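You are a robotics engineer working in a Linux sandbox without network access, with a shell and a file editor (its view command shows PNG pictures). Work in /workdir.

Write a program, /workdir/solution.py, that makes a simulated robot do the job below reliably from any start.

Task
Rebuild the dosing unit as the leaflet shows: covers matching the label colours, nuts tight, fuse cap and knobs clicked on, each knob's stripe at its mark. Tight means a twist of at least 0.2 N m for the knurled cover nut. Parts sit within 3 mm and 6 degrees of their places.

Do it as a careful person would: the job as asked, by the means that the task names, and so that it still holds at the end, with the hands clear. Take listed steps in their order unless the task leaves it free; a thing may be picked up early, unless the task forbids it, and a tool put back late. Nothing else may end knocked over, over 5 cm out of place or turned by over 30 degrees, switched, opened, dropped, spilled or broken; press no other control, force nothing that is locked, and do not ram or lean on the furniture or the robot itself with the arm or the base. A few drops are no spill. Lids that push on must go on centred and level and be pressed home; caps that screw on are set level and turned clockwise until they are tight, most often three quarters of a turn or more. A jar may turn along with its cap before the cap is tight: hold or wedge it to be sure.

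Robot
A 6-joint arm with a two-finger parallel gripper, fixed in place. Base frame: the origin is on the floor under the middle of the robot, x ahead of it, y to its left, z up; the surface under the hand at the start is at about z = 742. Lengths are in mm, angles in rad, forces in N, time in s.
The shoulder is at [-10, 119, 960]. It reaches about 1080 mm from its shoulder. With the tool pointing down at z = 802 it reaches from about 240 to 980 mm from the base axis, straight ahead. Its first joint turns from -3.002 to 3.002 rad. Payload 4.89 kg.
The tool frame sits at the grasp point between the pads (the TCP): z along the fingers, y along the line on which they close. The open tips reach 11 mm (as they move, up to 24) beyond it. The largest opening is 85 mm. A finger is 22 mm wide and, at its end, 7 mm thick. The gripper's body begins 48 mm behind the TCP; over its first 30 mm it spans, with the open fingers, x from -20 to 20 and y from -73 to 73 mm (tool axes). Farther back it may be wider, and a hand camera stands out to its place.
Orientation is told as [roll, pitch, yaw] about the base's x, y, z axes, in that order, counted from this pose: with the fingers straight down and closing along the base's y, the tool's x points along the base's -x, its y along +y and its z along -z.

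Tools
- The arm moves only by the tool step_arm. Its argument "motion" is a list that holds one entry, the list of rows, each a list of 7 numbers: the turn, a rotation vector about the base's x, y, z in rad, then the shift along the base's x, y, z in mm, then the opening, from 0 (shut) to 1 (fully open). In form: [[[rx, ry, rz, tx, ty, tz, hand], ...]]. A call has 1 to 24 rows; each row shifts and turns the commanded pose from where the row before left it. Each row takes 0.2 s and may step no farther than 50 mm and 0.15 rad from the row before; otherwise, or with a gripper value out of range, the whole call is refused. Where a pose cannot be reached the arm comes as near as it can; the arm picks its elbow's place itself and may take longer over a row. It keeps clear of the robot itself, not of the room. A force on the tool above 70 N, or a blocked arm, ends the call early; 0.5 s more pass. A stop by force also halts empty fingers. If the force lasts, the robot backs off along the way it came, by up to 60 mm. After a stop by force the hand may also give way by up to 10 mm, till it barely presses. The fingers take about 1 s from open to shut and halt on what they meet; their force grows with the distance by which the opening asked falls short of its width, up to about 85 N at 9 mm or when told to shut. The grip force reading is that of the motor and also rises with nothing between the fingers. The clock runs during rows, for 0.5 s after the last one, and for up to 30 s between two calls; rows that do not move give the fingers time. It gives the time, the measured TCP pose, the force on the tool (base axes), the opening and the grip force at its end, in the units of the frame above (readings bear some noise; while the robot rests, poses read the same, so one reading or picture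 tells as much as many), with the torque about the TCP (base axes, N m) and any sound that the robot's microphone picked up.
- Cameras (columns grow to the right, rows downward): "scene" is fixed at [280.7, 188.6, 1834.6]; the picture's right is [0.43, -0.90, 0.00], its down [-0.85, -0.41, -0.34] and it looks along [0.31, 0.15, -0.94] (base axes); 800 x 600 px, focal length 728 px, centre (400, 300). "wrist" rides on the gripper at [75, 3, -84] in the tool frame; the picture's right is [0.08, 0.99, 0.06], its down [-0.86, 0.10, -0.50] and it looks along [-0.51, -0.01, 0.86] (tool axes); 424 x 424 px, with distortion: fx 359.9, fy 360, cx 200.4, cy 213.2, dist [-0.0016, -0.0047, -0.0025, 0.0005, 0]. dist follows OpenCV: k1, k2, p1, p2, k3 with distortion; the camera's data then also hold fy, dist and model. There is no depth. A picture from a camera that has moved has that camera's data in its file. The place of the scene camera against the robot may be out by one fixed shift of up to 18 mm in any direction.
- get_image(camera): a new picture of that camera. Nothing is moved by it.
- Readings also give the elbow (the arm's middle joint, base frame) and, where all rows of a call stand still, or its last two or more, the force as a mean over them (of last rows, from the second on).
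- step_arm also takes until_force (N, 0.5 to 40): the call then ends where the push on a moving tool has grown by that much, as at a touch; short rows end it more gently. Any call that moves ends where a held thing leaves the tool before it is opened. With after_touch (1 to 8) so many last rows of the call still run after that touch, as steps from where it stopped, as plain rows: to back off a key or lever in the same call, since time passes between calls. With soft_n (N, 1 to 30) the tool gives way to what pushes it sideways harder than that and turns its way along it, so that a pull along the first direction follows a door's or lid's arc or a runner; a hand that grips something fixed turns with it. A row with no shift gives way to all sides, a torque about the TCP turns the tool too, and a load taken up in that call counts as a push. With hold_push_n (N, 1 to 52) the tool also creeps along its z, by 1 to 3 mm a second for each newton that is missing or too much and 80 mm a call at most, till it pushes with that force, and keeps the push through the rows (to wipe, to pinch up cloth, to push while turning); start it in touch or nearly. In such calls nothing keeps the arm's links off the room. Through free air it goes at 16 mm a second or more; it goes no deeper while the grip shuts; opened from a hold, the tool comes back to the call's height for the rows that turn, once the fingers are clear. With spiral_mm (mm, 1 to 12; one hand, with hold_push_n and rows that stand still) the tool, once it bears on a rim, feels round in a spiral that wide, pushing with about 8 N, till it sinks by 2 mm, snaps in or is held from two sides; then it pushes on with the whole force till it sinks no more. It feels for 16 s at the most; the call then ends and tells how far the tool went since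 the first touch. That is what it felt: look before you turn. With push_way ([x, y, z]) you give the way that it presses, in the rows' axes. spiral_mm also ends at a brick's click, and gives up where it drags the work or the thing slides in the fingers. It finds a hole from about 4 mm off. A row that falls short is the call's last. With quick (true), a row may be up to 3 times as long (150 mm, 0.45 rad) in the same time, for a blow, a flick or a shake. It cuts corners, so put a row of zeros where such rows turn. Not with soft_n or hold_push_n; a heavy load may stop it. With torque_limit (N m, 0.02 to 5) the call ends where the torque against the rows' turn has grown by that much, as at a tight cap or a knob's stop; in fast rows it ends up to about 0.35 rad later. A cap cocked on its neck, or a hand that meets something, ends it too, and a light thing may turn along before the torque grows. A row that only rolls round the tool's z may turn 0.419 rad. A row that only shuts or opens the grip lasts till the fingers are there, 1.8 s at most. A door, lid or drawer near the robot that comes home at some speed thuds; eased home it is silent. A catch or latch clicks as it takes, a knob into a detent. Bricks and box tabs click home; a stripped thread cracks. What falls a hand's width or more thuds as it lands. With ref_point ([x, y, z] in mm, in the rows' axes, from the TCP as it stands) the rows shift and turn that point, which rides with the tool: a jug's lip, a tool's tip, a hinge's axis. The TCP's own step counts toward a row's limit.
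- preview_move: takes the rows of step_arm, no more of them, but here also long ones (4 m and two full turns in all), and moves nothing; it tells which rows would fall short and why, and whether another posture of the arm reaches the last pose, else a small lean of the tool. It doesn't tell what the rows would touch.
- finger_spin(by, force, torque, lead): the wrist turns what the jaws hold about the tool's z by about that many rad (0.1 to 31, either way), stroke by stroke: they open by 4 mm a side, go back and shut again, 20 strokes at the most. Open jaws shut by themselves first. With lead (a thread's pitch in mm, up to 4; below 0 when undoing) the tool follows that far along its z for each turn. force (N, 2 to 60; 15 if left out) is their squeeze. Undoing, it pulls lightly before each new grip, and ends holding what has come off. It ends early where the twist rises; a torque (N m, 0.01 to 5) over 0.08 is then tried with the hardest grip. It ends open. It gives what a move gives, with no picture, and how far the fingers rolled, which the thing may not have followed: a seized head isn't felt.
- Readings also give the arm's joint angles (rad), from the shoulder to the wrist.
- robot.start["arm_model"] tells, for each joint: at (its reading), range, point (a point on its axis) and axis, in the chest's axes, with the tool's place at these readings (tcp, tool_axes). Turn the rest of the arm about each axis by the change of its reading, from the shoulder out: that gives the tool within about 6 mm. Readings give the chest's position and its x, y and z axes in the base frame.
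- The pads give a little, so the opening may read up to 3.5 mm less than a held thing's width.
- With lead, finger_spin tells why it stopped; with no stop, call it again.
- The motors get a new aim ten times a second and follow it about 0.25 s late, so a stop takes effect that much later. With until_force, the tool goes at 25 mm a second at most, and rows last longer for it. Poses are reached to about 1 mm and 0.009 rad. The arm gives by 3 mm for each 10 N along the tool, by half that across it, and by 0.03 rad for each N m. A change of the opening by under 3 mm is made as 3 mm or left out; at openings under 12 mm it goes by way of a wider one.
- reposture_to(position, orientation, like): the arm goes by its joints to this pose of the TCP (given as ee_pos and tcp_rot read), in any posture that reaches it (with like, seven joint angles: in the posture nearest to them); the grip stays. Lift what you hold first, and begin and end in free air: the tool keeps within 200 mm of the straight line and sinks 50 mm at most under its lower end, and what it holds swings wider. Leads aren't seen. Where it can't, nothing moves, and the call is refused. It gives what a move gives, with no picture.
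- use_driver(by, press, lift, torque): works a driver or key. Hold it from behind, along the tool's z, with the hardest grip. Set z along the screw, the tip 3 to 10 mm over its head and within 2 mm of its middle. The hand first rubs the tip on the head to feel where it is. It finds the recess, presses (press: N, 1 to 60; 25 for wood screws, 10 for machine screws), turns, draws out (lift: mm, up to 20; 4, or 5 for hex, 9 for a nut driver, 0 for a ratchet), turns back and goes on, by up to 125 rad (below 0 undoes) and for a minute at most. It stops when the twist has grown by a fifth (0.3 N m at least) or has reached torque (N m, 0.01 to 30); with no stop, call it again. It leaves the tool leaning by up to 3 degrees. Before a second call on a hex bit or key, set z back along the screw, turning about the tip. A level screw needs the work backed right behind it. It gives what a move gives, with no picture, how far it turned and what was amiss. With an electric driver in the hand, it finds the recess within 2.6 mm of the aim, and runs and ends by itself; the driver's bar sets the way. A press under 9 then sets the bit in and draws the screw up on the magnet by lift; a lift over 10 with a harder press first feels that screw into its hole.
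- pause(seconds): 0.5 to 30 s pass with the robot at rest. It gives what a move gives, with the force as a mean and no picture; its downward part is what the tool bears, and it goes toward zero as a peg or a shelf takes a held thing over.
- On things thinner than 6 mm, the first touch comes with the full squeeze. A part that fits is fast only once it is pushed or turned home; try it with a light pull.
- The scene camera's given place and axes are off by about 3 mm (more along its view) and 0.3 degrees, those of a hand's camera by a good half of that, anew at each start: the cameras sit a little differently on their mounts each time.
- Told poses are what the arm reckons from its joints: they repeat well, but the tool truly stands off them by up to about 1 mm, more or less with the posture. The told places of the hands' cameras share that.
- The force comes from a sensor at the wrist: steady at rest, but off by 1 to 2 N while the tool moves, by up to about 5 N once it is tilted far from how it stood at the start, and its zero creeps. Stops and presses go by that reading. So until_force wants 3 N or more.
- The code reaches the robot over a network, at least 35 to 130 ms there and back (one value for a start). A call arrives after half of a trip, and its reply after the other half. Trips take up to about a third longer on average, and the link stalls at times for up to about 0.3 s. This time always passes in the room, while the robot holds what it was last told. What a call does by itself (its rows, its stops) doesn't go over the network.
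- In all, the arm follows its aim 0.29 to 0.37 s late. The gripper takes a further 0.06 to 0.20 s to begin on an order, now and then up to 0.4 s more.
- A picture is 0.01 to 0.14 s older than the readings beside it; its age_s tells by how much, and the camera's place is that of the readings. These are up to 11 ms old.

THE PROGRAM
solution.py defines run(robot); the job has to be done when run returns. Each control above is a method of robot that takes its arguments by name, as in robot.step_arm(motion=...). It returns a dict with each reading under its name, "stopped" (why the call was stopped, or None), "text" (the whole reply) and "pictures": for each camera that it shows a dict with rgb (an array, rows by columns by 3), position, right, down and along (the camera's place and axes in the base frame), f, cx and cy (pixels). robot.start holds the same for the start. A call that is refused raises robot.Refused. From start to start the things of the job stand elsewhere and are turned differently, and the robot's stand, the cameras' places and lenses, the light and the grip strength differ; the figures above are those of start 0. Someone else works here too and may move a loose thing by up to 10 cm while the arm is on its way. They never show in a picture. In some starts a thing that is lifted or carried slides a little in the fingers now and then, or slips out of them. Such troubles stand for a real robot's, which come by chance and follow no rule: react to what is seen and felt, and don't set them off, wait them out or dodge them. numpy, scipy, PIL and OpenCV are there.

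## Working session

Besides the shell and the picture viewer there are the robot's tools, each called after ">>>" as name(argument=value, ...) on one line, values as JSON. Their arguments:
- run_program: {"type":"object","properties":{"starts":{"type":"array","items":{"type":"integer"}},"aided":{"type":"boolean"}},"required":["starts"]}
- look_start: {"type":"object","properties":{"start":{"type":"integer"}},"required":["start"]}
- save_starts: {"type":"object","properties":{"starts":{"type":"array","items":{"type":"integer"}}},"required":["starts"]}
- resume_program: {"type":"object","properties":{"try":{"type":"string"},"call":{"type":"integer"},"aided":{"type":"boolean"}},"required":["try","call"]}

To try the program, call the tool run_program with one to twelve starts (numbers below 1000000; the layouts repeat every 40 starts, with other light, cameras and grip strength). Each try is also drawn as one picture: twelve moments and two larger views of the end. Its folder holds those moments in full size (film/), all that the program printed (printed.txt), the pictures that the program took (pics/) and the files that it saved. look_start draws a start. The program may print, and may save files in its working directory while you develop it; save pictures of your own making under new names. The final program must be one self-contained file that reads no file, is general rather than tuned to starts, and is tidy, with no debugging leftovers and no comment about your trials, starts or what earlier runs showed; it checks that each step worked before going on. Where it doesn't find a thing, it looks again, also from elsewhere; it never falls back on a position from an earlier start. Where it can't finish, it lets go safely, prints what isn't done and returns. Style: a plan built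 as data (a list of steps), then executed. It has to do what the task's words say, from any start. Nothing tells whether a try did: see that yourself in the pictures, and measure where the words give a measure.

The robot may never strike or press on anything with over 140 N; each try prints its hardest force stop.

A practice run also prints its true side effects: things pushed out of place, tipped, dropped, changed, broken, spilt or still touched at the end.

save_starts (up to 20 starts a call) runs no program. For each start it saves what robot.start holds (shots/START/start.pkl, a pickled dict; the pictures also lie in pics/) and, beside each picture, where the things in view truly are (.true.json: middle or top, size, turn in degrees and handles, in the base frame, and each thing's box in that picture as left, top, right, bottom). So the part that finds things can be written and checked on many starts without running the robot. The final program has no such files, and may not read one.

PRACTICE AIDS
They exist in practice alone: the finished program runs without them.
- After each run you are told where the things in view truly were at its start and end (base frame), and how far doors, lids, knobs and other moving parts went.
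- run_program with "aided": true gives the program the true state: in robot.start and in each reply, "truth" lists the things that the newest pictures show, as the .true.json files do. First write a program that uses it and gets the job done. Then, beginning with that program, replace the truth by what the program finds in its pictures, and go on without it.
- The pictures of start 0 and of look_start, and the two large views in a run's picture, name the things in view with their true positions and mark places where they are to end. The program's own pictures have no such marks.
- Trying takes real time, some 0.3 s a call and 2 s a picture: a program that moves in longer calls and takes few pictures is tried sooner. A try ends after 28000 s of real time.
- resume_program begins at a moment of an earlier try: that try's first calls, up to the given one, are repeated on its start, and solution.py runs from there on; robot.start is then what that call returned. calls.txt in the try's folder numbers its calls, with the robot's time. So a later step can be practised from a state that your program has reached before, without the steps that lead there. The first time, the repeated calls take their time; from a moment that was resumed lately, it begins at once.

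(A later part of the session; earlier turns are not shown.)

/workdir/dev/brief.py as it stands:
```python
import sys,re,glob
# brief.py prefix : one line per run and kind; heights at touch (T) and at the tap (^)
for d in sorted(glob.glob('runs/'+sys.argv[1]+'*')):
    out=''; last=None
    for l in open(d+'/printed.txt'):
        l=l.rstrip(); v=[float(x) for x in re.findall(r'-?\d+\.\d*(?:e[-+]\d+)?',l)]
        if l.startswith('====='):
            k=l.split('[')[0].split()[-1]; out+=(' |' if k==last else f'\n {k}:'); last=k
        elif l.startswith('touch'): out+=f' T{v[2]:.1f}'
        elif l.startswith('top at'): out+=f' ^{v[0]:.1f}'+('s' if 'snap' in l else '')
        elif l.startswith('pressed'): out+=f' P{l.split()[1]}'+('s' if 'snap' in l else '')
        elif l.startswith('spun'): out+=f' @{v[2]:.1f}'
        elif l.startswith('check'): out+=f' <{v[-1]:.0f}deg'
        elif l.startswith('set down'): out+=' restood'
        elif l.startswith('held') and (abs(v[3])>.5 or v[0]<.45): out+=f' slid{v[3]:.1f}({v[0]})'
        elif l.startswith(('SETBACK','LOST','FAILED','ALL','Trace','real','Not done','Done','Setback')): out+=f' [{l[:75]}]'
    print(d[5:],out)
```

>>> run_program(starts=[1002,1004,1015,1037,1008,1010,1028,1032], aided=true)

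```text
start 1002: the program ran to its end; ended at 976 s after 424 calls; force stops 0; side effects: none; picture: runs/016_start1002/film.png
truly, at the start (base frame, mm): white dosing unit middle [643.0, 274.0, 788.0], turned -20.0 degrees; cream squeeze tube middle [775.0, 715.0, 759.0], turned 93.0 degrees; orange roller hub middle [673.0, 540.0, 761.0], turned -5.0 degrees; red pump cover middle [663.0, 728.0, 759.0], turned -128.0 degrees; cream squeeze tube middle [838.0, 32.0, 759.0], turned -41.0 degrees; orange roller hub middle [555.0, 731.0, 761.0], turned -31.0 degrees; blue pump cover middle [762.0, 573.0, 759.0], turned -119.0 degrees; cream squeeze tube middle [705.0, 57.0, 759.0], turned -64.0 degrees; orange roller hub middle [814.0, -65.0, 761.0], turned -177.0 degrees; yellow pump cover middle [664.0, 630.0, 759.0], turned 40.0 degrees; ceramic fuse middle [633.0, -86.0, 766.0], turned -123.0 degrees; knurled cover nut middle [578.0, 636.0, 755.0], turned -67.0 degrees; knurled cover nut middle [568.0, 584.0, 755.0], turned -178.0 degrees; black speed knob middle [754.0, -5.0, 756.0], turned 14.0 degrees; knurled cover nut middle [603.0, 543.0, 755.0], turned -171.0 degrees; knurled cover nut middle [536.0, 80.0, 751.0], turned -58.0 degrees
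truly, at the end (base frame, mm): white dosing unit middle [643.0, 274.0, 788.0], turned -19.0 degrees; cream squeeze tube middle [564.0, 322.0, 811.0], turned -20.0 degrees; red pump cover middle [569.0, 332.0, 826.0], turned 161.0 degrees; cream squeeze tube middle [735.0, 262.0, 811.0], turned -19.0 degrees; blue pump cover middle [654.0, 303.0, 826.0], turned 161.0 degrees; cream squeeze tube middle [650.0, 292.0, 811.0], turned -20.0 degrees; yellow pump cover middle [739.0, 272.0, 826.0], turned -19.0 degrees; knurled cover nut middle [766.0, 240.0, 827.0], turned -54.0 degrees; knurled cover nut middle [710.0, 305.0, 832.0], turned -153.0 degrees; black speed knob middle [711.0, 195.0, 809.0], turned -19.0 degrees; knurled cover nut middle [681.0, 270.0, 832.0], turned -150.0 degrees; knurled cover nut middle [540.0, 365.0, 832.0], turned -32.0 degrees; black speed knob middle [626.0, 225.0, 809.0], turned -18.0 degrees; knurled cover nut middle [596.0, 299.0, 832.0], turned 36.0 degrees; knurled cover nut middle [625.0, 335.0, 832.0], turned -146.0 degrees; black speed knob middle [541.0, 254.0, 809.0], turned -20.0 degrees

start 1004: the program ran to its end; ended at 475 s after 238 calls; force stops 0; side effects: none; picture: runs/016_start1004/film.png
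truly, at the start (base frame, mm): white dosing unit middle [456.0, 396.0, 797.0], turned -2.0 degrees; cream squeeze tube middle [500.0, 789.0, 764.0], turned -55.0 degrees; orange roller hub middle [515.0, 587.0, 767.0], turned -174.0 degrees; red pump cover middle [730.0, 200.0, 764.0], turned 162.0 degrees; cream squeeze tube middle [510.0, 668.0, 764.0], turned 142.0 degrees; orange roller hub middle [393.0, 797.0, 767.0], turned -127.0 degrees; blue pump cover middle [638.0, 638.0, 764.0], turned -81.0 degrees; cream squeeze tube middle [625.0, 177.0, 764.0], turned -51.0 degrees; orange roller hub middle [770.0, 92.0, 767.0], turned 16.0 degrees; yellow pump cover middle [621.0, 775.0, 764.0], turned -30.0 degrees; ceramic fuse middle [576.0, 24.0, 773.0], turned 151.0 degrees; knurled cover nut middle [424.0, 716.0, 760.0], turned 68.0 degrees; knurled cover nut middle [389.0, 645.0, 760.0], turned 44.0 degrees; black speed knob middle [660.0, 108.0, 762.0], turned 124.0 degrees; knurled cover nut middle [401.0, 593.0, 760.0], turned -140.0 degrees; knurled cover nut middle [549.0, 197.0, 760.0], turned 37.0 degrees
truly, at the end (base frame, mm): white dosing unit middle [456.0, 396.0, 797.0], turned -2.0 degrees; cream squeeze tube middle [457.0, 417.0, 823.0], turned -2.0 degrees; red pump cover middle [356.0, 433.0, 840.0], turned 179.0 degrees; cream squeeze tube middle [356.0, 421.0, 823.0], turned -2.0 degrees; blue pump cover middle [457.0, 429.0, 840.0], turned -2.0 degrees; cream squeeze tube middle [558.0, 414.0, 823.0], turned -2.0 degrees; yellow pump cover middle [558.0, 426.0, 840.0], turned -2.0 degrees; ceramic fuse middle [576.0, 24.0, 773.0], turned 151.0 degrees; knurled cover nut middle [424.0, 716.0, 760.0], turned 68.0 degrees; knurled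 cover nut middle [389.0, 645.0, 760.0], turned 44.0 degrees; black speed knob middle [660.0, 108.0, 762.0], turned 124.0 degrees; knurled cover nut middle [401.0, 593.0, 760.0], turned -140.0 degrees; knurled cover nut middle [549.0, 197.0, 760.0], turned 37.0 degrees; black speed knob middle [678.0, 40.0, 762.0], turned 70.0 degrees; knurled cover nut middle [315.0, 458.0, 848.0], turned -113.0 degrees; knurled cover nut middle [483.0, 66.0, 760.0], turned -88.0 degrees

start 1015: the program ran to its end; ended at 699 s after 375 calls; force stops 0; side effects: dosing hub1 is still touched; picture: runs/016_start1015/film.png
truly, at the start (base frame, mm): white dosing unit middle [744.0, 151.0, 782.0], turned 166.0 degrees; cream squeeze tube middle [952.0, 563.0, 751.0], turned -81.0 degrees; orange roller hub middle [824.0, 389.0, 753.0], turned 42.0 degrees; red pump cover middle [701.0, -91.0, 751.0], turned 53.0 degrees; cream squeeze tube middle [861.0, 468.0, 751.0], turned 163.0 degrees; orange roller hub middle [764.0, 604.0, 753.0], turned 27.0 degrees; blue pump cover middle [952.0, 425.0, 751.0], turned 101.0 degrees; cream squeeze tube middle [794.0, -131.0, 751.0], turned 120.0 degrees; orange roller hub middle [777.0, -215.0, 754.0], turned -70.0 degrees; yellow pump cover middle [853.0, 577.0, 751.0], turned -27.0 degrees; ceramic fuse middle [537.0, -180.0, 759.0], turned 111.0 degrees; knurled cover nut middle [755.0, 548.0, 747.0], turned 100.0 degrees; knurled cover nut middle [771.0, 461.0, 747.0], turned 55.0 degrees; black speed knob middle [700.0, -167.0, 749.0], turned -146.0 degrees; knurled cover nut middle [774.0, 411.0, 747.0], turned -102.0 degrees; knurled cover nut middle [525.0, -29.0, 743.0], turned -165.0 degrees
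truly, at the end (base frame, mm): white dosing unit middle [744.0, 151.0, 782.0], turned 166.0 degrees; cream squeeze tube middle [647.0, 155.0, 807.0], turned 166.0 degrees; orange roller hub middle [829.0, 98.0, 809.0], turned -11.0 degrees; red pump cover middle [701.0, -91.0, 751.0], turned 53.0 degrees; cream squeeze tube middle [740.0, 132.0, 807.0], turned 166.0 degrees; orange roller hub middle [776.0, 178.0, 993.0], turned -47.0 degrees; blue pump cover middle [952.0, 425.0, 751.0], turned 101.0 degrees; cream squeeze tube middle [833.0, 109.0, 807.0], turned 166.0 degrees; orange roller hub middle [737.0, 121.0, 809.0], turned -99.0 degrees; yellow pump cover middle [853.0, 577.0, 751.0], turned -27.0 degrees; knurled cover nut middle [755.0, 548.0, 747.0], turned 100.0 degrees; knurled cover nut middle [771.0, 461.0, 747.0], turned 55.0 degrees; knurled cover nut middle [774.0, 411.0, 747.0], turned -102.0 degrees; knurled cover nut middle [525.0, -29.0, 743.0], turned -165.0 degrees; black speed knob middle [696.0, -252.0, 749.0], turned -102.0 degrees; knurled cover nut middle [472.0, 9.0, 743.0], turned -108.0 degrees

start 1037: the program ran to its end; ended at 915 s after 392 calls; force stops 0; side effects: none; picture: runs/016_start1037/film.png
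truly, at the start (base frame, mm): white dosing unit middle [485.0, 348.0, 790.0], turned 164.0 degrees; cream squeeze tube middle [637.0, 700.0, 761.0], turned -15.0 degrees; orange roller hub middle [531.0, 606.0, 763.0], turned 81.0 degrees; red pump cover middle [635.0, 791.0, 761.0], turned 171.0 degrees; cream squeeze tube middle [531.0, 692.0, 761.0], turned 19.0 degrees; orange roller hub middle [428.0, 772.0, 763.0], turned -179.0 degrees; blue pump cover middle [495.0, 783.0, 761.0], turned 92.0 degrees; cream squeeze tube middle [637.0, 114.0, 760.0], turned -28.0 degrees; orange roller hub middle [738.0, 41.0, 763.0], turned -82.0 degrees; yellow pump cover middle [741.0, 127.0, 760.0], turned 114.0 degrees; ceramic fuse middle [443.0, -105.0, 751.0], turned -97.0 degrees; knurled cover nut middle [440.0, 718.0, 757.0], turned -139.0 degrees; knurled cover nut middle [439.0, 675.0, 757.0], turned -131.0 degrees; black speed knob middle [675.0, 56.0, 758.0], turned -37.0 degrees; knurled cover nut middle [439.0, 610.0, 757.0], turned 167.0 degrees; knurled cover nut middle [512.0, 71.0, 757.0], turned -178.0 degrees
truly, at the end (base frame, mm): white dosing unit middle [485.0, 347.0, 790.0], turned 164.0 degrees; cream squeeze tube middle [480.0, 328.0, 813.0], turned 164.0 degrees; red pump cover middle [564.0, 293.0, 829.0], turned 164.0 degrees; cream squeeze tube middle [567.0, 303.0, 813.0], turned 164.0 degrees; blue pump cover middle [477.0, 318.0, 829.0], turned -16.0 degrees; cream squeeze tube middle [391.0, 353.0, 813.0], turned 164.0 degrees; yellow pump cover middle [389.0, 343.0, 829.0], turned 164.0 degrees; ceramic fuse middle [443.0, -105.0, 751.0], turned -97.0 degrees; knurled cover nut middle [419.0, 311.0, 835.0], turned -140.0 degrees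; knurled cover nut middle [446.0, 349.0, 835.0], turned -101.0 degrees; black speed knob middle [675.0, 56.0, 758.0], turned -37.0 degrees; knurled cover nut middle [506.0, 286.0, 835.0], turned -176.0 degrees; knurled cover nut middle [594.0, 262.0, 835.0], turned 151.0 degrees; black speed knob middle [657.0, 7.0, 758.0], turned 28.0 degrees; knurled cover nut middle [358.0, 374.0, 829.0], turned 116.0 degrees; knurled cover nut middle [533.0, 324.0, 835.0], turned 136.0 degrees

start 1008: the program ran to its end; ended at 335 s after 145 calls; force stops 0; side effects: none; picture: runs/016_start1008/film.png
truly, at the start (base frame, mm): white dosing unit middle [635.0, 199.0, 787.0], turned -105.0 degrees; cream squeeze tube middle [741.0, 578.0, 756.0], turned 93.0 degrees; orange roller hub middle [724.0, 413.0, 758.0], turned -100.0 degrees; red pump cover middle [752.0, 480.0, 756.0], turned -174.0 degrees; cream squeeze tube middle [877.0, 553.0, 756.0], turned 116.0 degrees; orange roller hub middle [649.0, 619.0, 758.0], turned -171.0 degrees; blue pump cover middle [632.0, -73.0, 756.0], turned -4.0 degrees; cream squeeze tube middle [882.0, 418.0, 756.0], turned 163.0 degrees; orange roller hub middle [753.0, -168.0, 758.0], turned 5.0 degrees; yellow pump cover middle [740.0, -89.0, 756.0], turned 93.0 degrees; ceramic fuse middle [489.0, -264.0, 764.0], turned -56.0 degrees; knurled cover nut middle [642.0, 560.0, 752.0], turned 179.0 degrees; knurled cover nut middle [663.0, 485.0, 752.0], turned 16.0 degrees; black speed knob middle [649.0, -138.0, 753.0], turned 59.0 degrees; knurled cover nut middle [620.0, 442.0, 752.0], turned 107.0 degrees; knurled cover nut middle [563.0, -97.0, 752.0], turned -72.0 degrees
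truly, at the end (base frame, mm): white dosing unit middle [635.0, 199.0, 787.0], turned -105.0 degrees; cream squeeze tube middle [481.0, 445.0, 752.0], turned 120.0 degrees; orange roller hub middle [724.0, 413.0, 758.0], turned -100.0 degrees; red pump cover middle [752.0, 480.0, 756.0], turned -174.0 degrees; cream squeeze tube middle [877.0, 553.0, 756.0], turned 116.0 degrees; orange roller hub middle [649.0, 619.0, 758.0], turned -171.0 degrees; blue pump cover middle [632.0, -73.0, 756.0], turned -4.0 degrees; cream squeeze tube middle [391.0, 315.0, 752.0], turned 120.0 degrees; yellow pump cover middle [740.0, -89.0, 756.0], turned 93.0 degrees; ceramic fuse middle [489.0, -264.0, 764.0], turned -56.0 degrees; knurled cover nut middle [642.0, 560.0, 752.0], turned 179.0 degrees; knurled cover nut middle [663.0, 485.0, 752.0], turned 16.0 degrees; knurled cover nut middle [620.0, 442.0, 752.0], turned 107.0 degrees; knurled cover nut middle [432.0, -65.0, 748.0], turned 179.0 degrees; grey fuse cap middle [724.0, -257.0, 759.0], turned -160.0 degrees; leaflet middle [1014.0, 136.0, 864.0], turned -99.0 degrees

start 1010: the program ran to its end; ended at 985 s after 416 calls; force stops 0; side effects: none; picture: runs/016_start1010/film.png
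truly, at the start (base frame, mm): white dosing unit middle [644.0, 51.0, 792.0], turned -116.0 degrees; cream squeeze tube middle [768.0, 415.0, 762.0], turned -98.0 degrees; orange roller hub middle [700.0, 255.0, 764.0], turned 90.0 degrees; red pump cover middle [838.0, 340.0, 762.0], turned 111.0 degrees; cream squeeze tube middle [705.0, 345.0, 762.0], turned -119.0 degrees; orange roller hub middle [684.0, 494.0, 764.0], turned -163.0 degrees; blue pump cover middle [794.0, 235.0, 762.0], turned 151.0 degrees; cream squeeze tube middle [740.0, -275.0, 762.0], turned 58.0 degrees; orange roller hub middle [716.0, -331.0, 764.0], turned -62.0 degrees; yellow pump cover middle [637.0, -220.0, 762.0], turned -15.0 degrees; ceramic fuse middle [472.0, -333.0, 770.0], turned 16.0 degrees; knurled cover nut middle [650.0, 405.0, 758.0], turned 161.0 degrees; knurled cover nut middle [633.0, 357.0, 758.0], turned 64.0 degrees; black speed knob middle [623.0, -296.0, 760.0], turned 56.0 degrees; knurled cover nut middle [641.0, -356.0, 758.0], turned 79.0 degrees; knurled cover nut middle [403.0, -107.0, 754.0], turned 124.0 degrees
truly, at the end (base frame, mm): white dosing unit middle [645.0, 52.0, 792.0], turned -116.0 degrees; cream squeeze tube middle [663.0, 43.0, 815.0], turned -115.0 degrees; red pump cover middle [712.0, 120.0, 831.0], turned 64.0 degrees; cream squeeze tube middle [703.0, 126.0, 815.0], turned -116.0 degrees; blue pump cover middle [672.0, 39.0, 831.0], turned 65.0 degrees; cream squeeze tube middle [623.0, -39.0, 815.0], turned -115.0 degrees; yellow pump cover middle [632.0, -44.0, 830.0], turned 64.0 degrees; knurled cover nut middle [669.0, -19.0, 837.0], turned 168.0 degrees; knurled cover nut middle [708.0, 63.0, 837.0], turned 79.0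 degrees; black speed knob middle [597.0, 75.0, 813.0], turned -118.0 degrees; knurled cover nut middle [636.0, 14.0, 837.0], turned 150.0 degrees; knurled cover nut middle [596.0, -68.0, 831.0], turned 10.0 degrees; black speed knob middle [557.0, -7.0, 813.0], turned -114.0 degrees; knurled cover nut middle [748.0, 145.0, 837.0], turned -168.0 degrees; knurled cover nut middle [676.0, 96.0, 837.0], turned 24.0 degrees; black speed knob middle [637.0, 157.0, 813.0], turned -116.0 degrees

start 1028: the program ran to its end; ended at 1326 s after 593 calls; force stops 0; side effects: none; picture: runs/016_start1028/film.png
truly, at the start (base frame, mm): white dosing unit middle [668.0, 214.0, 792.0], turned 128.0 degrees; cream squeeze tube middle [922.0, 549.0, 762.0], turned -103.0 degrees; orange roller hub middle [784.0, 417.0, 765.0], turned 77.0 degrees; red pump cover middle [816.0, 570.0, 762.0], turned 14.0 degrees; cream squeeze tube middle [778.0, 483.0, 762.0], turned 83.0 degrees; orange roller hub middle [736.0, 632.0, 765.0], turned -111.0 degrees; blue pump cover middle [792.0, -68.0, 762.0], turned -31.0 degrees; cream squeeze tube middle [692.0, -66.0, 762.0], turned -36.0 degrees; orange roller hub middle [792.0, -161.0, 765.0], turned 164.0 degrees; yellow pump cover middle [906.0, 399.0, 762.0], turned -59.0 degrees; ceramic fuse middle [392.0, -24.0, 766.0], turned -34.0 degrees; knurled cover nut middle [727.0, 549.0, 759.0], turned 147.0 degrees; knurled cover nut middle [687.0, 525.0, 759.0], turned 21.0 degrees; black speed knob middle [701.0, -153.0, 760.0], turned 152.0 degrees; knurled cover nut middle [690.0, 488.0, 759.0], turned -7.0 degrees; knurled cover nut middle [601.0, -39.0, 758.0], turned -83.0 degrees
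truly, at the end (base frame, mm): white dosing unit middle [667.0, 215.0, 792.0], turned 127.0 degrees; cream squeeze tube middle [596.0, 275.0, 815.0], turned 128.0 degrees; red pump cover middle [698.0, 124.0, 830.0], turned 127.0 degrees; cream squeeze tube middle [708.0, 130.0, 815.0], turned 128.0 degrees; blue pump cover middle [643.0, 196.0, 830.0], turned -53.0 degrees; cream squeeze tube middle [652.0, 203.0, 815.0], turned 127.0 degrees; yellow pump cover middle [588.0, 269.0, 830.0], turned -53.0 degrees; knurled cover nut middle [582.0, 311.0, 831.0], turned 30.0 degrees; knurled cover nut middle [593.0, 225.0, 836.0], turned 26.0 degrees; black speed knob middle [709.0, 247.0, 813.0], turned 127.0 degrees; knurled cover nut middle [637.0, 239.0, 836.0], turned 104.0 degrees; knurled cover nut middle [649.0, 153.0, 836.0], turned -75.0 degrees; black speed knob middle [654.0, 319.0, 813.0], turned 127.0 degrees; knurled cover nut middle [704.0, 81.0, 836.0], turned -162.0 degrees; knurled cover nut middle [693.0, 167.0, 836.0], turned 38.0 degrees; black speed knob middle [764.0, 175.0, 813.0], turned 127.0 degrees

start 1032: the program ran to its end; ended at 995 s after 433 calls; force stops 0; side effects: none; picture: runs/016_start1032/film.png
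truly, at the start (base frame, mm): white dosing unit middle [507.0, 346.0, 793.0], turned 180.0 degrees; cream squeeze tube middle [652.0, 797.0, 763.0], turned 130.0 degrees; orange roller hub middle [555.0, 655.0, 765.0], turned -97.0 degrees; red pump cover middle [562.0, 726.0, 763.0], turned -175.0 degrees; cream squeeze tube middle [720.0, 146.0, 762.0], turned -70.0 degrees; orange roller hub middle [439.0, 790.0, 765.0], turned -89.0 degrees; blue pump cover middle [613.0, 122.0, 762.0], turned -131.0 degrees; cream squeeze tube middle [676.0, 707.0, 763.0], turned 71.0 degrees; orange roller hub middle [731.0, 61.0, 765.0], turned -74.0 degrees; yellow pump cover middle [545.0, 815.0, 763.0], turned -95.0 degrees; ceramic fuse middle [507.0, -15.0, 770.0], turned 93.0 degrees; knurled cover nut middle [435.0, 741.0, 759.0], turned -147.0 degrees; knurled cover nut middle [455.0, 696.0, 759.0], turned 5.0 degrees; black speed knob middle [646.0, 51.0, 760.0], turned -172.0 degrees; knurled cover nut middle [487.0, 658.0, 759.0], turned -73.0 degrees; knurled cover nut middle [545.0, 145.0, 759.0], turned 102.0 degrees
truly, at the end (base frame, mm): white dosing unit middle [507.0, 345.0, 793.0], turned 180.0 degrees; cream squeeze tube middle [413.0, 325.0, 817.0], turned 180.0 degrees; red pump cover middle [600.0, 313.0, 833.0], turned 180.0 degrees; cream squeeze tube middle [601.0, 325.0, 817.0], turned 180.0 degrees; blue pump cover middle [507.0, 314.0, 833.0], turned -180.0 degrees; cream squeeze tube middle [506.0, 325.0, 817.0], turned 180.0 degrees; yellow pump cover middle [412.0, 314.0, 833.0], turned 180.0 degrees; knurled cover nut middle [374.0, 337.0, 834.0], turned 122.0 degrees; knurled cover nut middle [451.0, 291.0, 841.0], turned 34.0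 degrees; black speed knob middle [507.0, 400.0, 815.0], turned 179.0 degrees; knurled cover nut middle [468.0, 336.0, 841.0], turned -34.0 degrees; knurled cover nut middle [545.0, 291.0, 841.0], turned 161.0 degrees; black speed knob middle [413.0, 400.0, 815.0], turned 179.0 degrees; knurled cover nut middle [561.0, 336.0, 841.0], turned -49.0 degrees; knurled cover nut middle [639.0, 291.0, 841.0], turned -109.0 degrees; black speed knob middle [601.0, 399.0, 815.0], turned 178.0 degrees
```

```bash
cd /workdir && ls && wc -l src/*.py && python3 dev/brief.py 016 2>&1 | cut -c1-220 | head -150
```

```text
__pycache__
build.sh
dev
old
pics
runs
shots
solution.py
src
start0
v
   91 src/00_head.py
  191 src/10_shapes.py
  268 src/20_view.py
  116 src/25_detect.py
  166 src/30_arm.py
   55 src/35_relief.py
  233 src/40_cell.py
  353 src/50_work.py
   65 src/60_plan.py
 1538 total
016_start1002 
 tube: restood T-0.2 ^-0.5 | T8.3 T-0.1 ^-0.4 | T0.4 ^-0.5
 hub: T0.2 ^-0.6 | T0.5 ^-0.4 | T0.1 ^-0.6
 cover: restood T0.1 ^-0.6 | T0.8 ^-0.4 | T-0.2 ^-0.6
 nut: T4.3 | T4.5 | T4.4 | T4.3 | T4.6 | T5.0 @2.2 @4.8 ^-0.5
 fuse: T18.6 ^17.6 P25 P40 ^-0.2
 cap: T8.3 T8.6 T8.5 T1.1 ^-0.2s ^-0.1s
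 knob: T1.6 ^0.7 P25s ^-0.5s <1deg | T1.5 ^0.7 P25s ^-0.7s <1deg | T1.3 ^0.7 P25s ^-0.5s <-1deg [ALL DONE] [real 1371 cpu 89]
016_start1004 
 tube: T-0.3 ^-0.4 | T-0.1 ^-0.4 | slid5.2(0.66) T0.8 ^-0.5
 hub: T-0.3 ^-0.2 | T0.2 ^-0.3 | T-0.1 ^-0.3
 cover: T-0.7 ^-0.4 | T0.4 ^-0.4 | restood T-0.2 ^-0.3
 nut: T6.0 | [SETBACK the fingers met something beside the nut] [SETBACK the fingers met something beside the nut] [SETBACK the fingers met something beside the nut] [SETBACK the fingers met something beside the nut] [FA
016_start1008 
 tube: restood restood [SETBACK there is no free place to set a part down] [SETBACK there is no free place to set a part down] [SETBACK there is no free place to set a part down] [SETBACK there is no free place to set a 
016_start1010 
 tube: T0.5 ^0.4 | T15.0 T15.3 T0.3 ^0.3 | T0.1 ^0.3
 hub: T-0.2 ^0.4 | T0.5 ^0.5 | T-0.1 ^0.4
 cover: slid3.2(0.64) T14.2 T15.4 T14.3 T0.4 ^0.4 | T-0.2 ^0.4 | T0.1 ^0.2
 nut: T5.8 | slid-2.9(0.8) T7.3 | T5.9 | T5.9 | T5.8 | T5.8 @4.3 @4.1 @4.6 ^0.5
 fuse: T21.6 T22.4 T21.8 T21.7 T18.2 ^15.8 P25 ^0.3
 cap: T1.6 ^2.0 P25 P40s ^0.8s
 knob: T-0.7 ^0.4s ^0.3s <-1deg | [SETBACK the fingers met something beside the knob] T8.3 T8.5 T8.1 T7.5 T0.1 ^0.6s ^0.5s <-0deg | T0.1 ^0.3s ^0.3s <-0deg [ALL DONE] [real 1369 cpu 78]
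016_start1015 
 tube: T0.4 ^-0.0 | restood T-0.1 ^-0.1 | restood T-0.2 ^0.1
 hub: T9.3 T9.5 T0.0 ^-0.3 | T-0.3 ^-0.2 | restood T10.9 T11.0 T11.0 T10.9 T10.9 T11.6 T11.6 T10.9 T10.5 T11.2 T11.3 T12.1 T12.1 T11.9 T11.2 T12.1 T11.1 T11.2 T11.7 T12.0 T11.7 [SETBACK the hub did not go in] T10.8 T10.9
016_start1028 
 tube: T0.1 ^-0.4 | restood T-0.0 ^-0.9 | restood T8.3 T8.4 T8.2 T7.9 T-0.4 ^-0.8
 hub: T0.1 ^-0.7 | T0.0 ^-0.8 | restood T-0.1 ^-0.6
 cover: restood T-0.1 ^-0.6 | T0.2 ^-0.8 | restood T-0.3 ^-0.8
 nut: T5.0 | T5.0 | T5.5 | T4.9 | T5.0 | T5.0 @4.0 @3.7 @5.3 ^-0.9
 fuse: restood T21.2 T21.3 T21.3 T21.1 T17.9 ^17.4 P25 P40 P52 P52 ^-0.4
 cap: T1.9 ^0.8 P25s ^-0.5s
 knob: T1.6 ^0.7 P25 P40 P52s ^-0.8s <-0deg | T1.8 ^0.5 P25 P40s ^-0.9s <1deg | T1.1 ^0.4 P25 P40s ^-0.6s <1deg [ALL DONE] [real 1864 cpu 227]
016_start1032 
 tube: T-0.2 ^-0.5 | restood T-0.1 ^-0.4 | restood T0.1 ^-0.3
 hub: T0.5 ^-0.5 | T0.1 ^-0.5 | T0.1 ^-0.5
 cover: T-0.4 ^-0.4 | [SETBACK the blue cover is no longer where it was] T0.3 ^-0.3 | restood T0.3 ^-0.4
 nut: T6.9 | T7.3 | T7.5 | T7.3 | T7.3 | T6.9 @1.1 @2.2 @2.7 ^-0.1
 fuse: T0.3 ^-0.3
 cap: T1.8 ^0.9 P25s ^-0.2s
 knob: T1.0 ^1.0 P25s ^-0.3s <-2deg | T1.4 ^0.8 P25s ^-0.5s <0deg | T1.6 ^1.2 P25s ^-0.3s <0deg [ALL DONE] [real 1417 cpu 96]
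016_start1037 
 tube: T0.3 ^0.1 | T-0.1 ^0.4 | T0.4 ^0.2
 hub: T9.4 T9.0 T9.6 T0.4 ^0.2 | T0.2 ^0.3 | T0.0 ^0.4
 cover: restood T0.3 ^0.4 | slid-2.8(0.54) T15.5 T17.0 T15.6 T2.1 ^0.6 | T0.1 ^0.6
 nut: T5.6 | T7.9 T7.2 | slid-3.0(0.79) T7.3 | T5.3 | T5.7 | T8.2 T5.5 @3.1 @4.2 @5.3 ^0.4
 fuse: [SETBACK there is no free place to set a part down] [SETBACK there is no free place to set a part down] [SETBACK there is no free place to set a part down] [SETBACK there is no free place to set a part down] [FAIL
```

```bash
cd /workdir && cat src/00_head.py src/10_shapes.py
```

```text
"""Rebuild the dosing unit: tubes, hubs, covers, nuts, fuse, fuse cap and knobs.

Things are found by fitting the outlines of simple solid models to the hand camera's
pictures. Lengths are in mm, angles in rad; model lengths are nominal and are multiplied
by the scale that is measured on the unit.
"""
from copy import copy
from dataclasses import dataclass, replace
from functools import cached_property, lru_cache
from itertools import permutations, product

import cv2
import numpy as np
from scipy import ndimage
from scipy.linalg import block_diag
from scipy.spatial.transform import Rotation

# ------------------------------------------------------------------------------ geometry

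UP = np.array([0.0, 0.0, 1.0])
FINGERS_DOWN = np.diag([-1.0, 1.0, -1.0])


def turn(vector):
    return cv2.Rodrigues(np.asarray(vector, float))[0]


def turn_vector(matrix):
    return Rotation.from_matrix(matrix).as_rotvec()


def yawed(angle):
    return turn(UP * angle)


def wrap(angle, period=2 * np.pi):
    return (angle + period / 2) % period - period / 2


def heading(angle):
    return np.array([np.cos(angle), np.sin(angle), 0.0])


def bearing(vector):
    return np.arctan2(vector[1], vector[0])


def norm(vectors):
    return np.linalg.norm(vectors, axis=-1)


def unit_vector(vectors):
    return vectors / np.maximum(norm(vectors), 1e-9)[..., None]


def at_height(point, z):
    return np.array([point[0], point[1], z], float)


class Pose:
    """A rigid transform; `a @ b` chains two of them and `a(points)` applies one."""

    def __init__(self, p=(0, 0, 0), R=np.eye(3)):
        self.p, self.R = np.array(p, float), np.array(R, float)

    def __call__(self, points):
        return np.asarray(points, float) @ self.R.T + self.p

    def __matmul__(self, other):
        return Pose(self(other.p), self.R @ other.R)

    def inverse(self):
        return Pose(-self.p @ self.R, self.R.T)

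    def shifted(self, offset):
        return Pose(self.p + offset, self.R)

    def raised_to(self, z):
        return Pose(at_height(self.p, z), self.R)

    def nudged(self, step):
        """Shift by step[:3] and turn by step[3:6], both in the outer frame's axes."""
        return Pose(self.p + step[:3], turn(step[3:6]) @ self.R)

    @property
    def yaw(self):
        return bearing(self.R[:, 0])

    @property
    def tilt(self):
        return np.arccos(np.clip(self.R[2, 2], -1, 1))
# -------------------------------------------------------------------------------- models

# Nominal colours. They only tell which way the colour steps across an edge; zero stands
# for a surface that may look lighter or darker than what is beside it.
PAINTS = {
    "unknown": (0, 0, 0), "steel": (0, 0, 0), "chrome": (0, 0, 0), "face": (0, 0, 0),
    "tray": (45, 120, 65), "deck": (205, 205, 205), "white": (200, 200, 200),
    "dark": (50, 50, 55), "hole": (5, 5, 5), "grey": (115, 120, 125),
    "cream": (215, 195, 160), "orange": (220, 122, 45), "red": (190, 60, 45),
    "blue": (55, 100, 180), "yellow": (220, 188, 45), "label": (150, 110, 80),
}
PAINT_NAMES = list(PAINTS)
PAINT_COLOURS = np.array(list(PAINTS.values()), float)


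def disc(radius, z, x=0.0, y=0.0, corners=32):
    a = np.arange(corners) * 2 * np.pi / corners
    return np.c_[x + radius * np.cos(a), y + radius * np.sin(a), np.full(corners, z)]


def cylinder(radius, z0, z1, x=0.0, y=0.0, corners=32):
    return np.vstack([disc(radius, z0, x, y, corners), disc(radius, z1, x, y, corners)])


def prism(corners, z0, z1):
    return np.array([[x, y, z] for x, y in corners for z in (z0, z1)], float)


def box(x0, x1, y0, y1, z0, z1):
    return prism([(x0, y0), (x1, y0), (x1, y1), (x0, y1)], z0, z1)


class Shape:
    """A thing as a list of convex solids, each (corner points, paint)."""

    def __init__(self, solids):
        self.solids = solids
        self.points = np.vstack([points for points, _ in solids])
        self.starts = np.cumsum([0] + [len(points) for points, _ in solids])
        self.paints = np.array([PAINT_NAMES.index(paint) for _, paint in solids])
        self.middles = np.array([points.mean(0) for points, _ in solids])
        self.bases = np.array([points[:, 2].min() for points, _ in solids]).round(1)
        self.thick = np.array([np.ptp(points[:, 2]) > 0 for points, _ in solids])


# The unit's frame lies in the middle of its deck, with y from the labels to the pumps.
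DECK_HEIGHT = 60.0
BAYS = (-96.0, 0.0, 96.0)
PUMP_Y, KNOB_Y, LABEL_Y = 30.0, -58.0, -80.5
HOLDER_X = 48.0
STUD_RADIUS, STUD_ANGLE = 46.0, np.radians(-30)
TRAY_FLOOR, TRAY_RIM = 4.0, 14.0
BRIDGE_LENGTH = 65.4
HOUSING = np.vstack([box(x, x + 50, -91, 91, -DECK_HEIGHT, 0) for x in range(-150, 150, 50)])
UNIT_BULK = np.vstack([HOUSING, box(-145, 145, -72, 70, 0, 40)])


def stud_place(bay, side):
    return (np.array([bay, PUMP_Y, 0]) + side * STUD_RADIUS * heading(STUD_ANGLE))[:2]


def u_path(radius, leg_end, pieces):
    """Corners (x, y, outward direction) of a U whose bend lies around the origin."""
    bend = [(radius * np.cos(a), radius * np.sin(a), a) for a in np.linspace(0, np.pi, pieces + 1)]
    return [(radius, leg_end, 0.0), *bend, (-radius, leg_end, np.pi)]


def unit_shape():
    solids = [(cylinder(13.9, 0, 13.6, HOLDER_X, KNOB_Y), "dark"),
              (cylinder(9.9, 13.6, 23, HOLDER_X, KNOB_Y), "dark")]
    for bay in BAYS:
        outer, inner = ([(bay + x, PUMP_Y + y) for x, y, _ in u_path(radius, -42.1, 8)]
                        for radius in (35.9, 31.25))
        solids += [(prism(outer[i:i + 2] + inner[i:i + 2], 0, 15.6), "dark") for i in range(10)]
        solids += [(box(bay - 29.6, bay + 29.6, -29.5, -26, 0, 8.5), "dark"),
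                   (box(bay - 1.1, bay + 1.1, -44, -34, 0, 0), "dark"),
                   (box(bay - 31.95, bay + 31.95, LABEL_Y - 6.45, LABEL_Y + 6.45, 0, 0), "label")]
        for side in (-1, 1):
            solids += [(cylinder(7.9, 0, 15.8, *stud_place(bay, side)), "dark"),
                       (cylinder(3, 21.5, 31, *stud_place(bay, side), 12), "steel")]
    return Shape(solids)


def tube_shape():
    a = np.arange(12) * np.pi / 6
    rings = [[x, y, 5] + 5 * (np.outer(np.cos(a), heading(out)) + np.outer(np.sin(a), UP))
             for x, y, out in u_path(25.1, -43.5, 6)]
    return Shape([(np.vstack(rings[i:i + 2]), "cream") for i in range(8)]
                 + [(box(-32.7, 32.7, -54.9, -43.5, z, 23.3), "white") for z in (0, 11)]
                 + [(disc(3.1, 23.5, x, -49.2, 12), "dark") for x in (-25, 25)])


def hub_shape():
    rollers = [(cylinder(5.4, 1.3, 13, x, y, 16), "white") for x, y, _ in disc(14, 0, corners=4)]
    return Shape(rollers + [(cylinder(19, 13, 15), "orange"), (cylinder(5.8, 15, 26), "orange"),
                            (disc(4.9, 27), "face")])


def cover_shape(colour):
    solids = [(cylinder(36.6, 0, 4.7, corners=48), colour), (box(-46, 46, -8, 8, 0, 4.7), colour),
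              (cylinder(12, 5, 21), colour), (disc(11.8, 20.8), "face")]
    for x in (-STUD_RADIUS, STUD_RADIUS):
        solids += [(cylinder(9.5, 0, 4.7, x), colour), (disc(3.4, 4.7, x, 0, 12), "face")]
    return Shape(solids)


def nut_shape():
    return Shape([(cylinder(11, 0.4, 13), "chrome"), (disc(10.9, 13.2), "steel"),
                  (disc(3.2, 13.3, corners=16), "hole")])


def knob_shape():
    return Shape([(cylinder(11.95, 0.3, 16.4), "dark"),
                  (box(-1.4, 1.4, 0, 11.3, 16.8, 16.8), "white")])


def cap_shape():
    return Shape([(cylinder(13.9, 0.3, 27.8), "grey"), (disc(13.8, 27.9), "steel")])


def fuse_shape():
    return Shape([(cylinder(5.15, 0.5, 9, corners=16), "chrome"),
                  (cylinder(5, 9, 29, corners=16), "white"),
                  (cylinder(5.15, 29, 37.3, corners=16), "chrome"),
                  (disc(5, 37.5, corners=16), "steel")])


@dataclass(frozen=True, eq=False)
class Kind:
    name: str
    shape: Shape
    level: float                # height of the edges by which it is searched for
    fold: int = 0               # turns about its axis that look alike; 0 for a round thing
    radius: float = 0.0
    height: float = 0.0
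    hold: tuple = (0, 0, 0)     # the point midway between the finger tips
    width: float = 0.0          # between the pads
    threshold: float = 0.6      # the score from which a match is believed


UNIT = Kind("dosing unit", unit_shape(), 8, fold=1)
TUBE = Kind("tube", tube_shape(), 5, 1, 55, 23.5, (0, -49.2, 11), 11.5)
HUB = Kind("hub", hub_shape(), 14, 4, 19.5, 26.5, (0, 0, 16.3), 12, 0.45)
COVERS = {colour: Kind(f"{colour} cover", cover_shape(colour), 3, 2, 55.5, 21.5, (0, 0, 7.5), 24, 0.45)
          for colour in ("red", "blue", "yellow")}
NUT = Kind("nut", nut_shape(), 13.2, 0, 11, 13.5, (0, 0, 4), 22)
FUSE = Kind("fuse", fuse_shape(), 37.5, 0, 5.2, 37.5, (0, 0, 26), 10.3, 0.65)
CAP = Kind("fuse cap", cap_shape(), 27.9, 0, 14, 28.8, (0, 0, 12), 28, 0.5)
KNOB = Kind("knob", knob_shape(), 16.4, 1, 12, 16.7, (0, 0, 4), 24)


@dataclass(eq=False)
class Thing:
    kind: Kind
    pose: Pose
    scale: float = 1.0
    ground: str = "unknown"     # the paint that lies behind it
    score: float = 0.0          # share of its outline that the pictures confirm
    shape: Shape = None

    def __post_init__(self):
        self.shape = self.shape or self.kind.shape

    def at(self, points):
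        return self.pose(np.multiply(points, self.scale))

    @property
    def corners(self):
        return self.at(self.shape.points)

    @property
    def upright(self):
        return self.pose.tilt < 0.3

    @property
    def middle(self):
        return self.at([0, 0, self.kind.level if self.upright else self.kind.height / 2])

    def moved(self, shift=(0, 0, 0), yaw=0.0):
        """The thing turned about its middle and then shifted."""
        change = Pose(self.middle + shift, yawed(yaw)) @ Pose(-self.middle)
        return replace(self, pose=change @ self.pose)

    def solids(self):
        return [self.at(points) for points, _ in self.shape.solids]

    def overlaps(self, other):
        """Whether, seen from above, one of the two lies largely within the other."""
        a, b = (cv2.convexHull(np.float32(thing.corners[:, :2])) for thing in (self, other))
        shared = cv2.intersectConvexConvex(a, b)[0]
        return shared > 0.35 * min(cv2.contourArea(a), cv2.contourArea(b))
```

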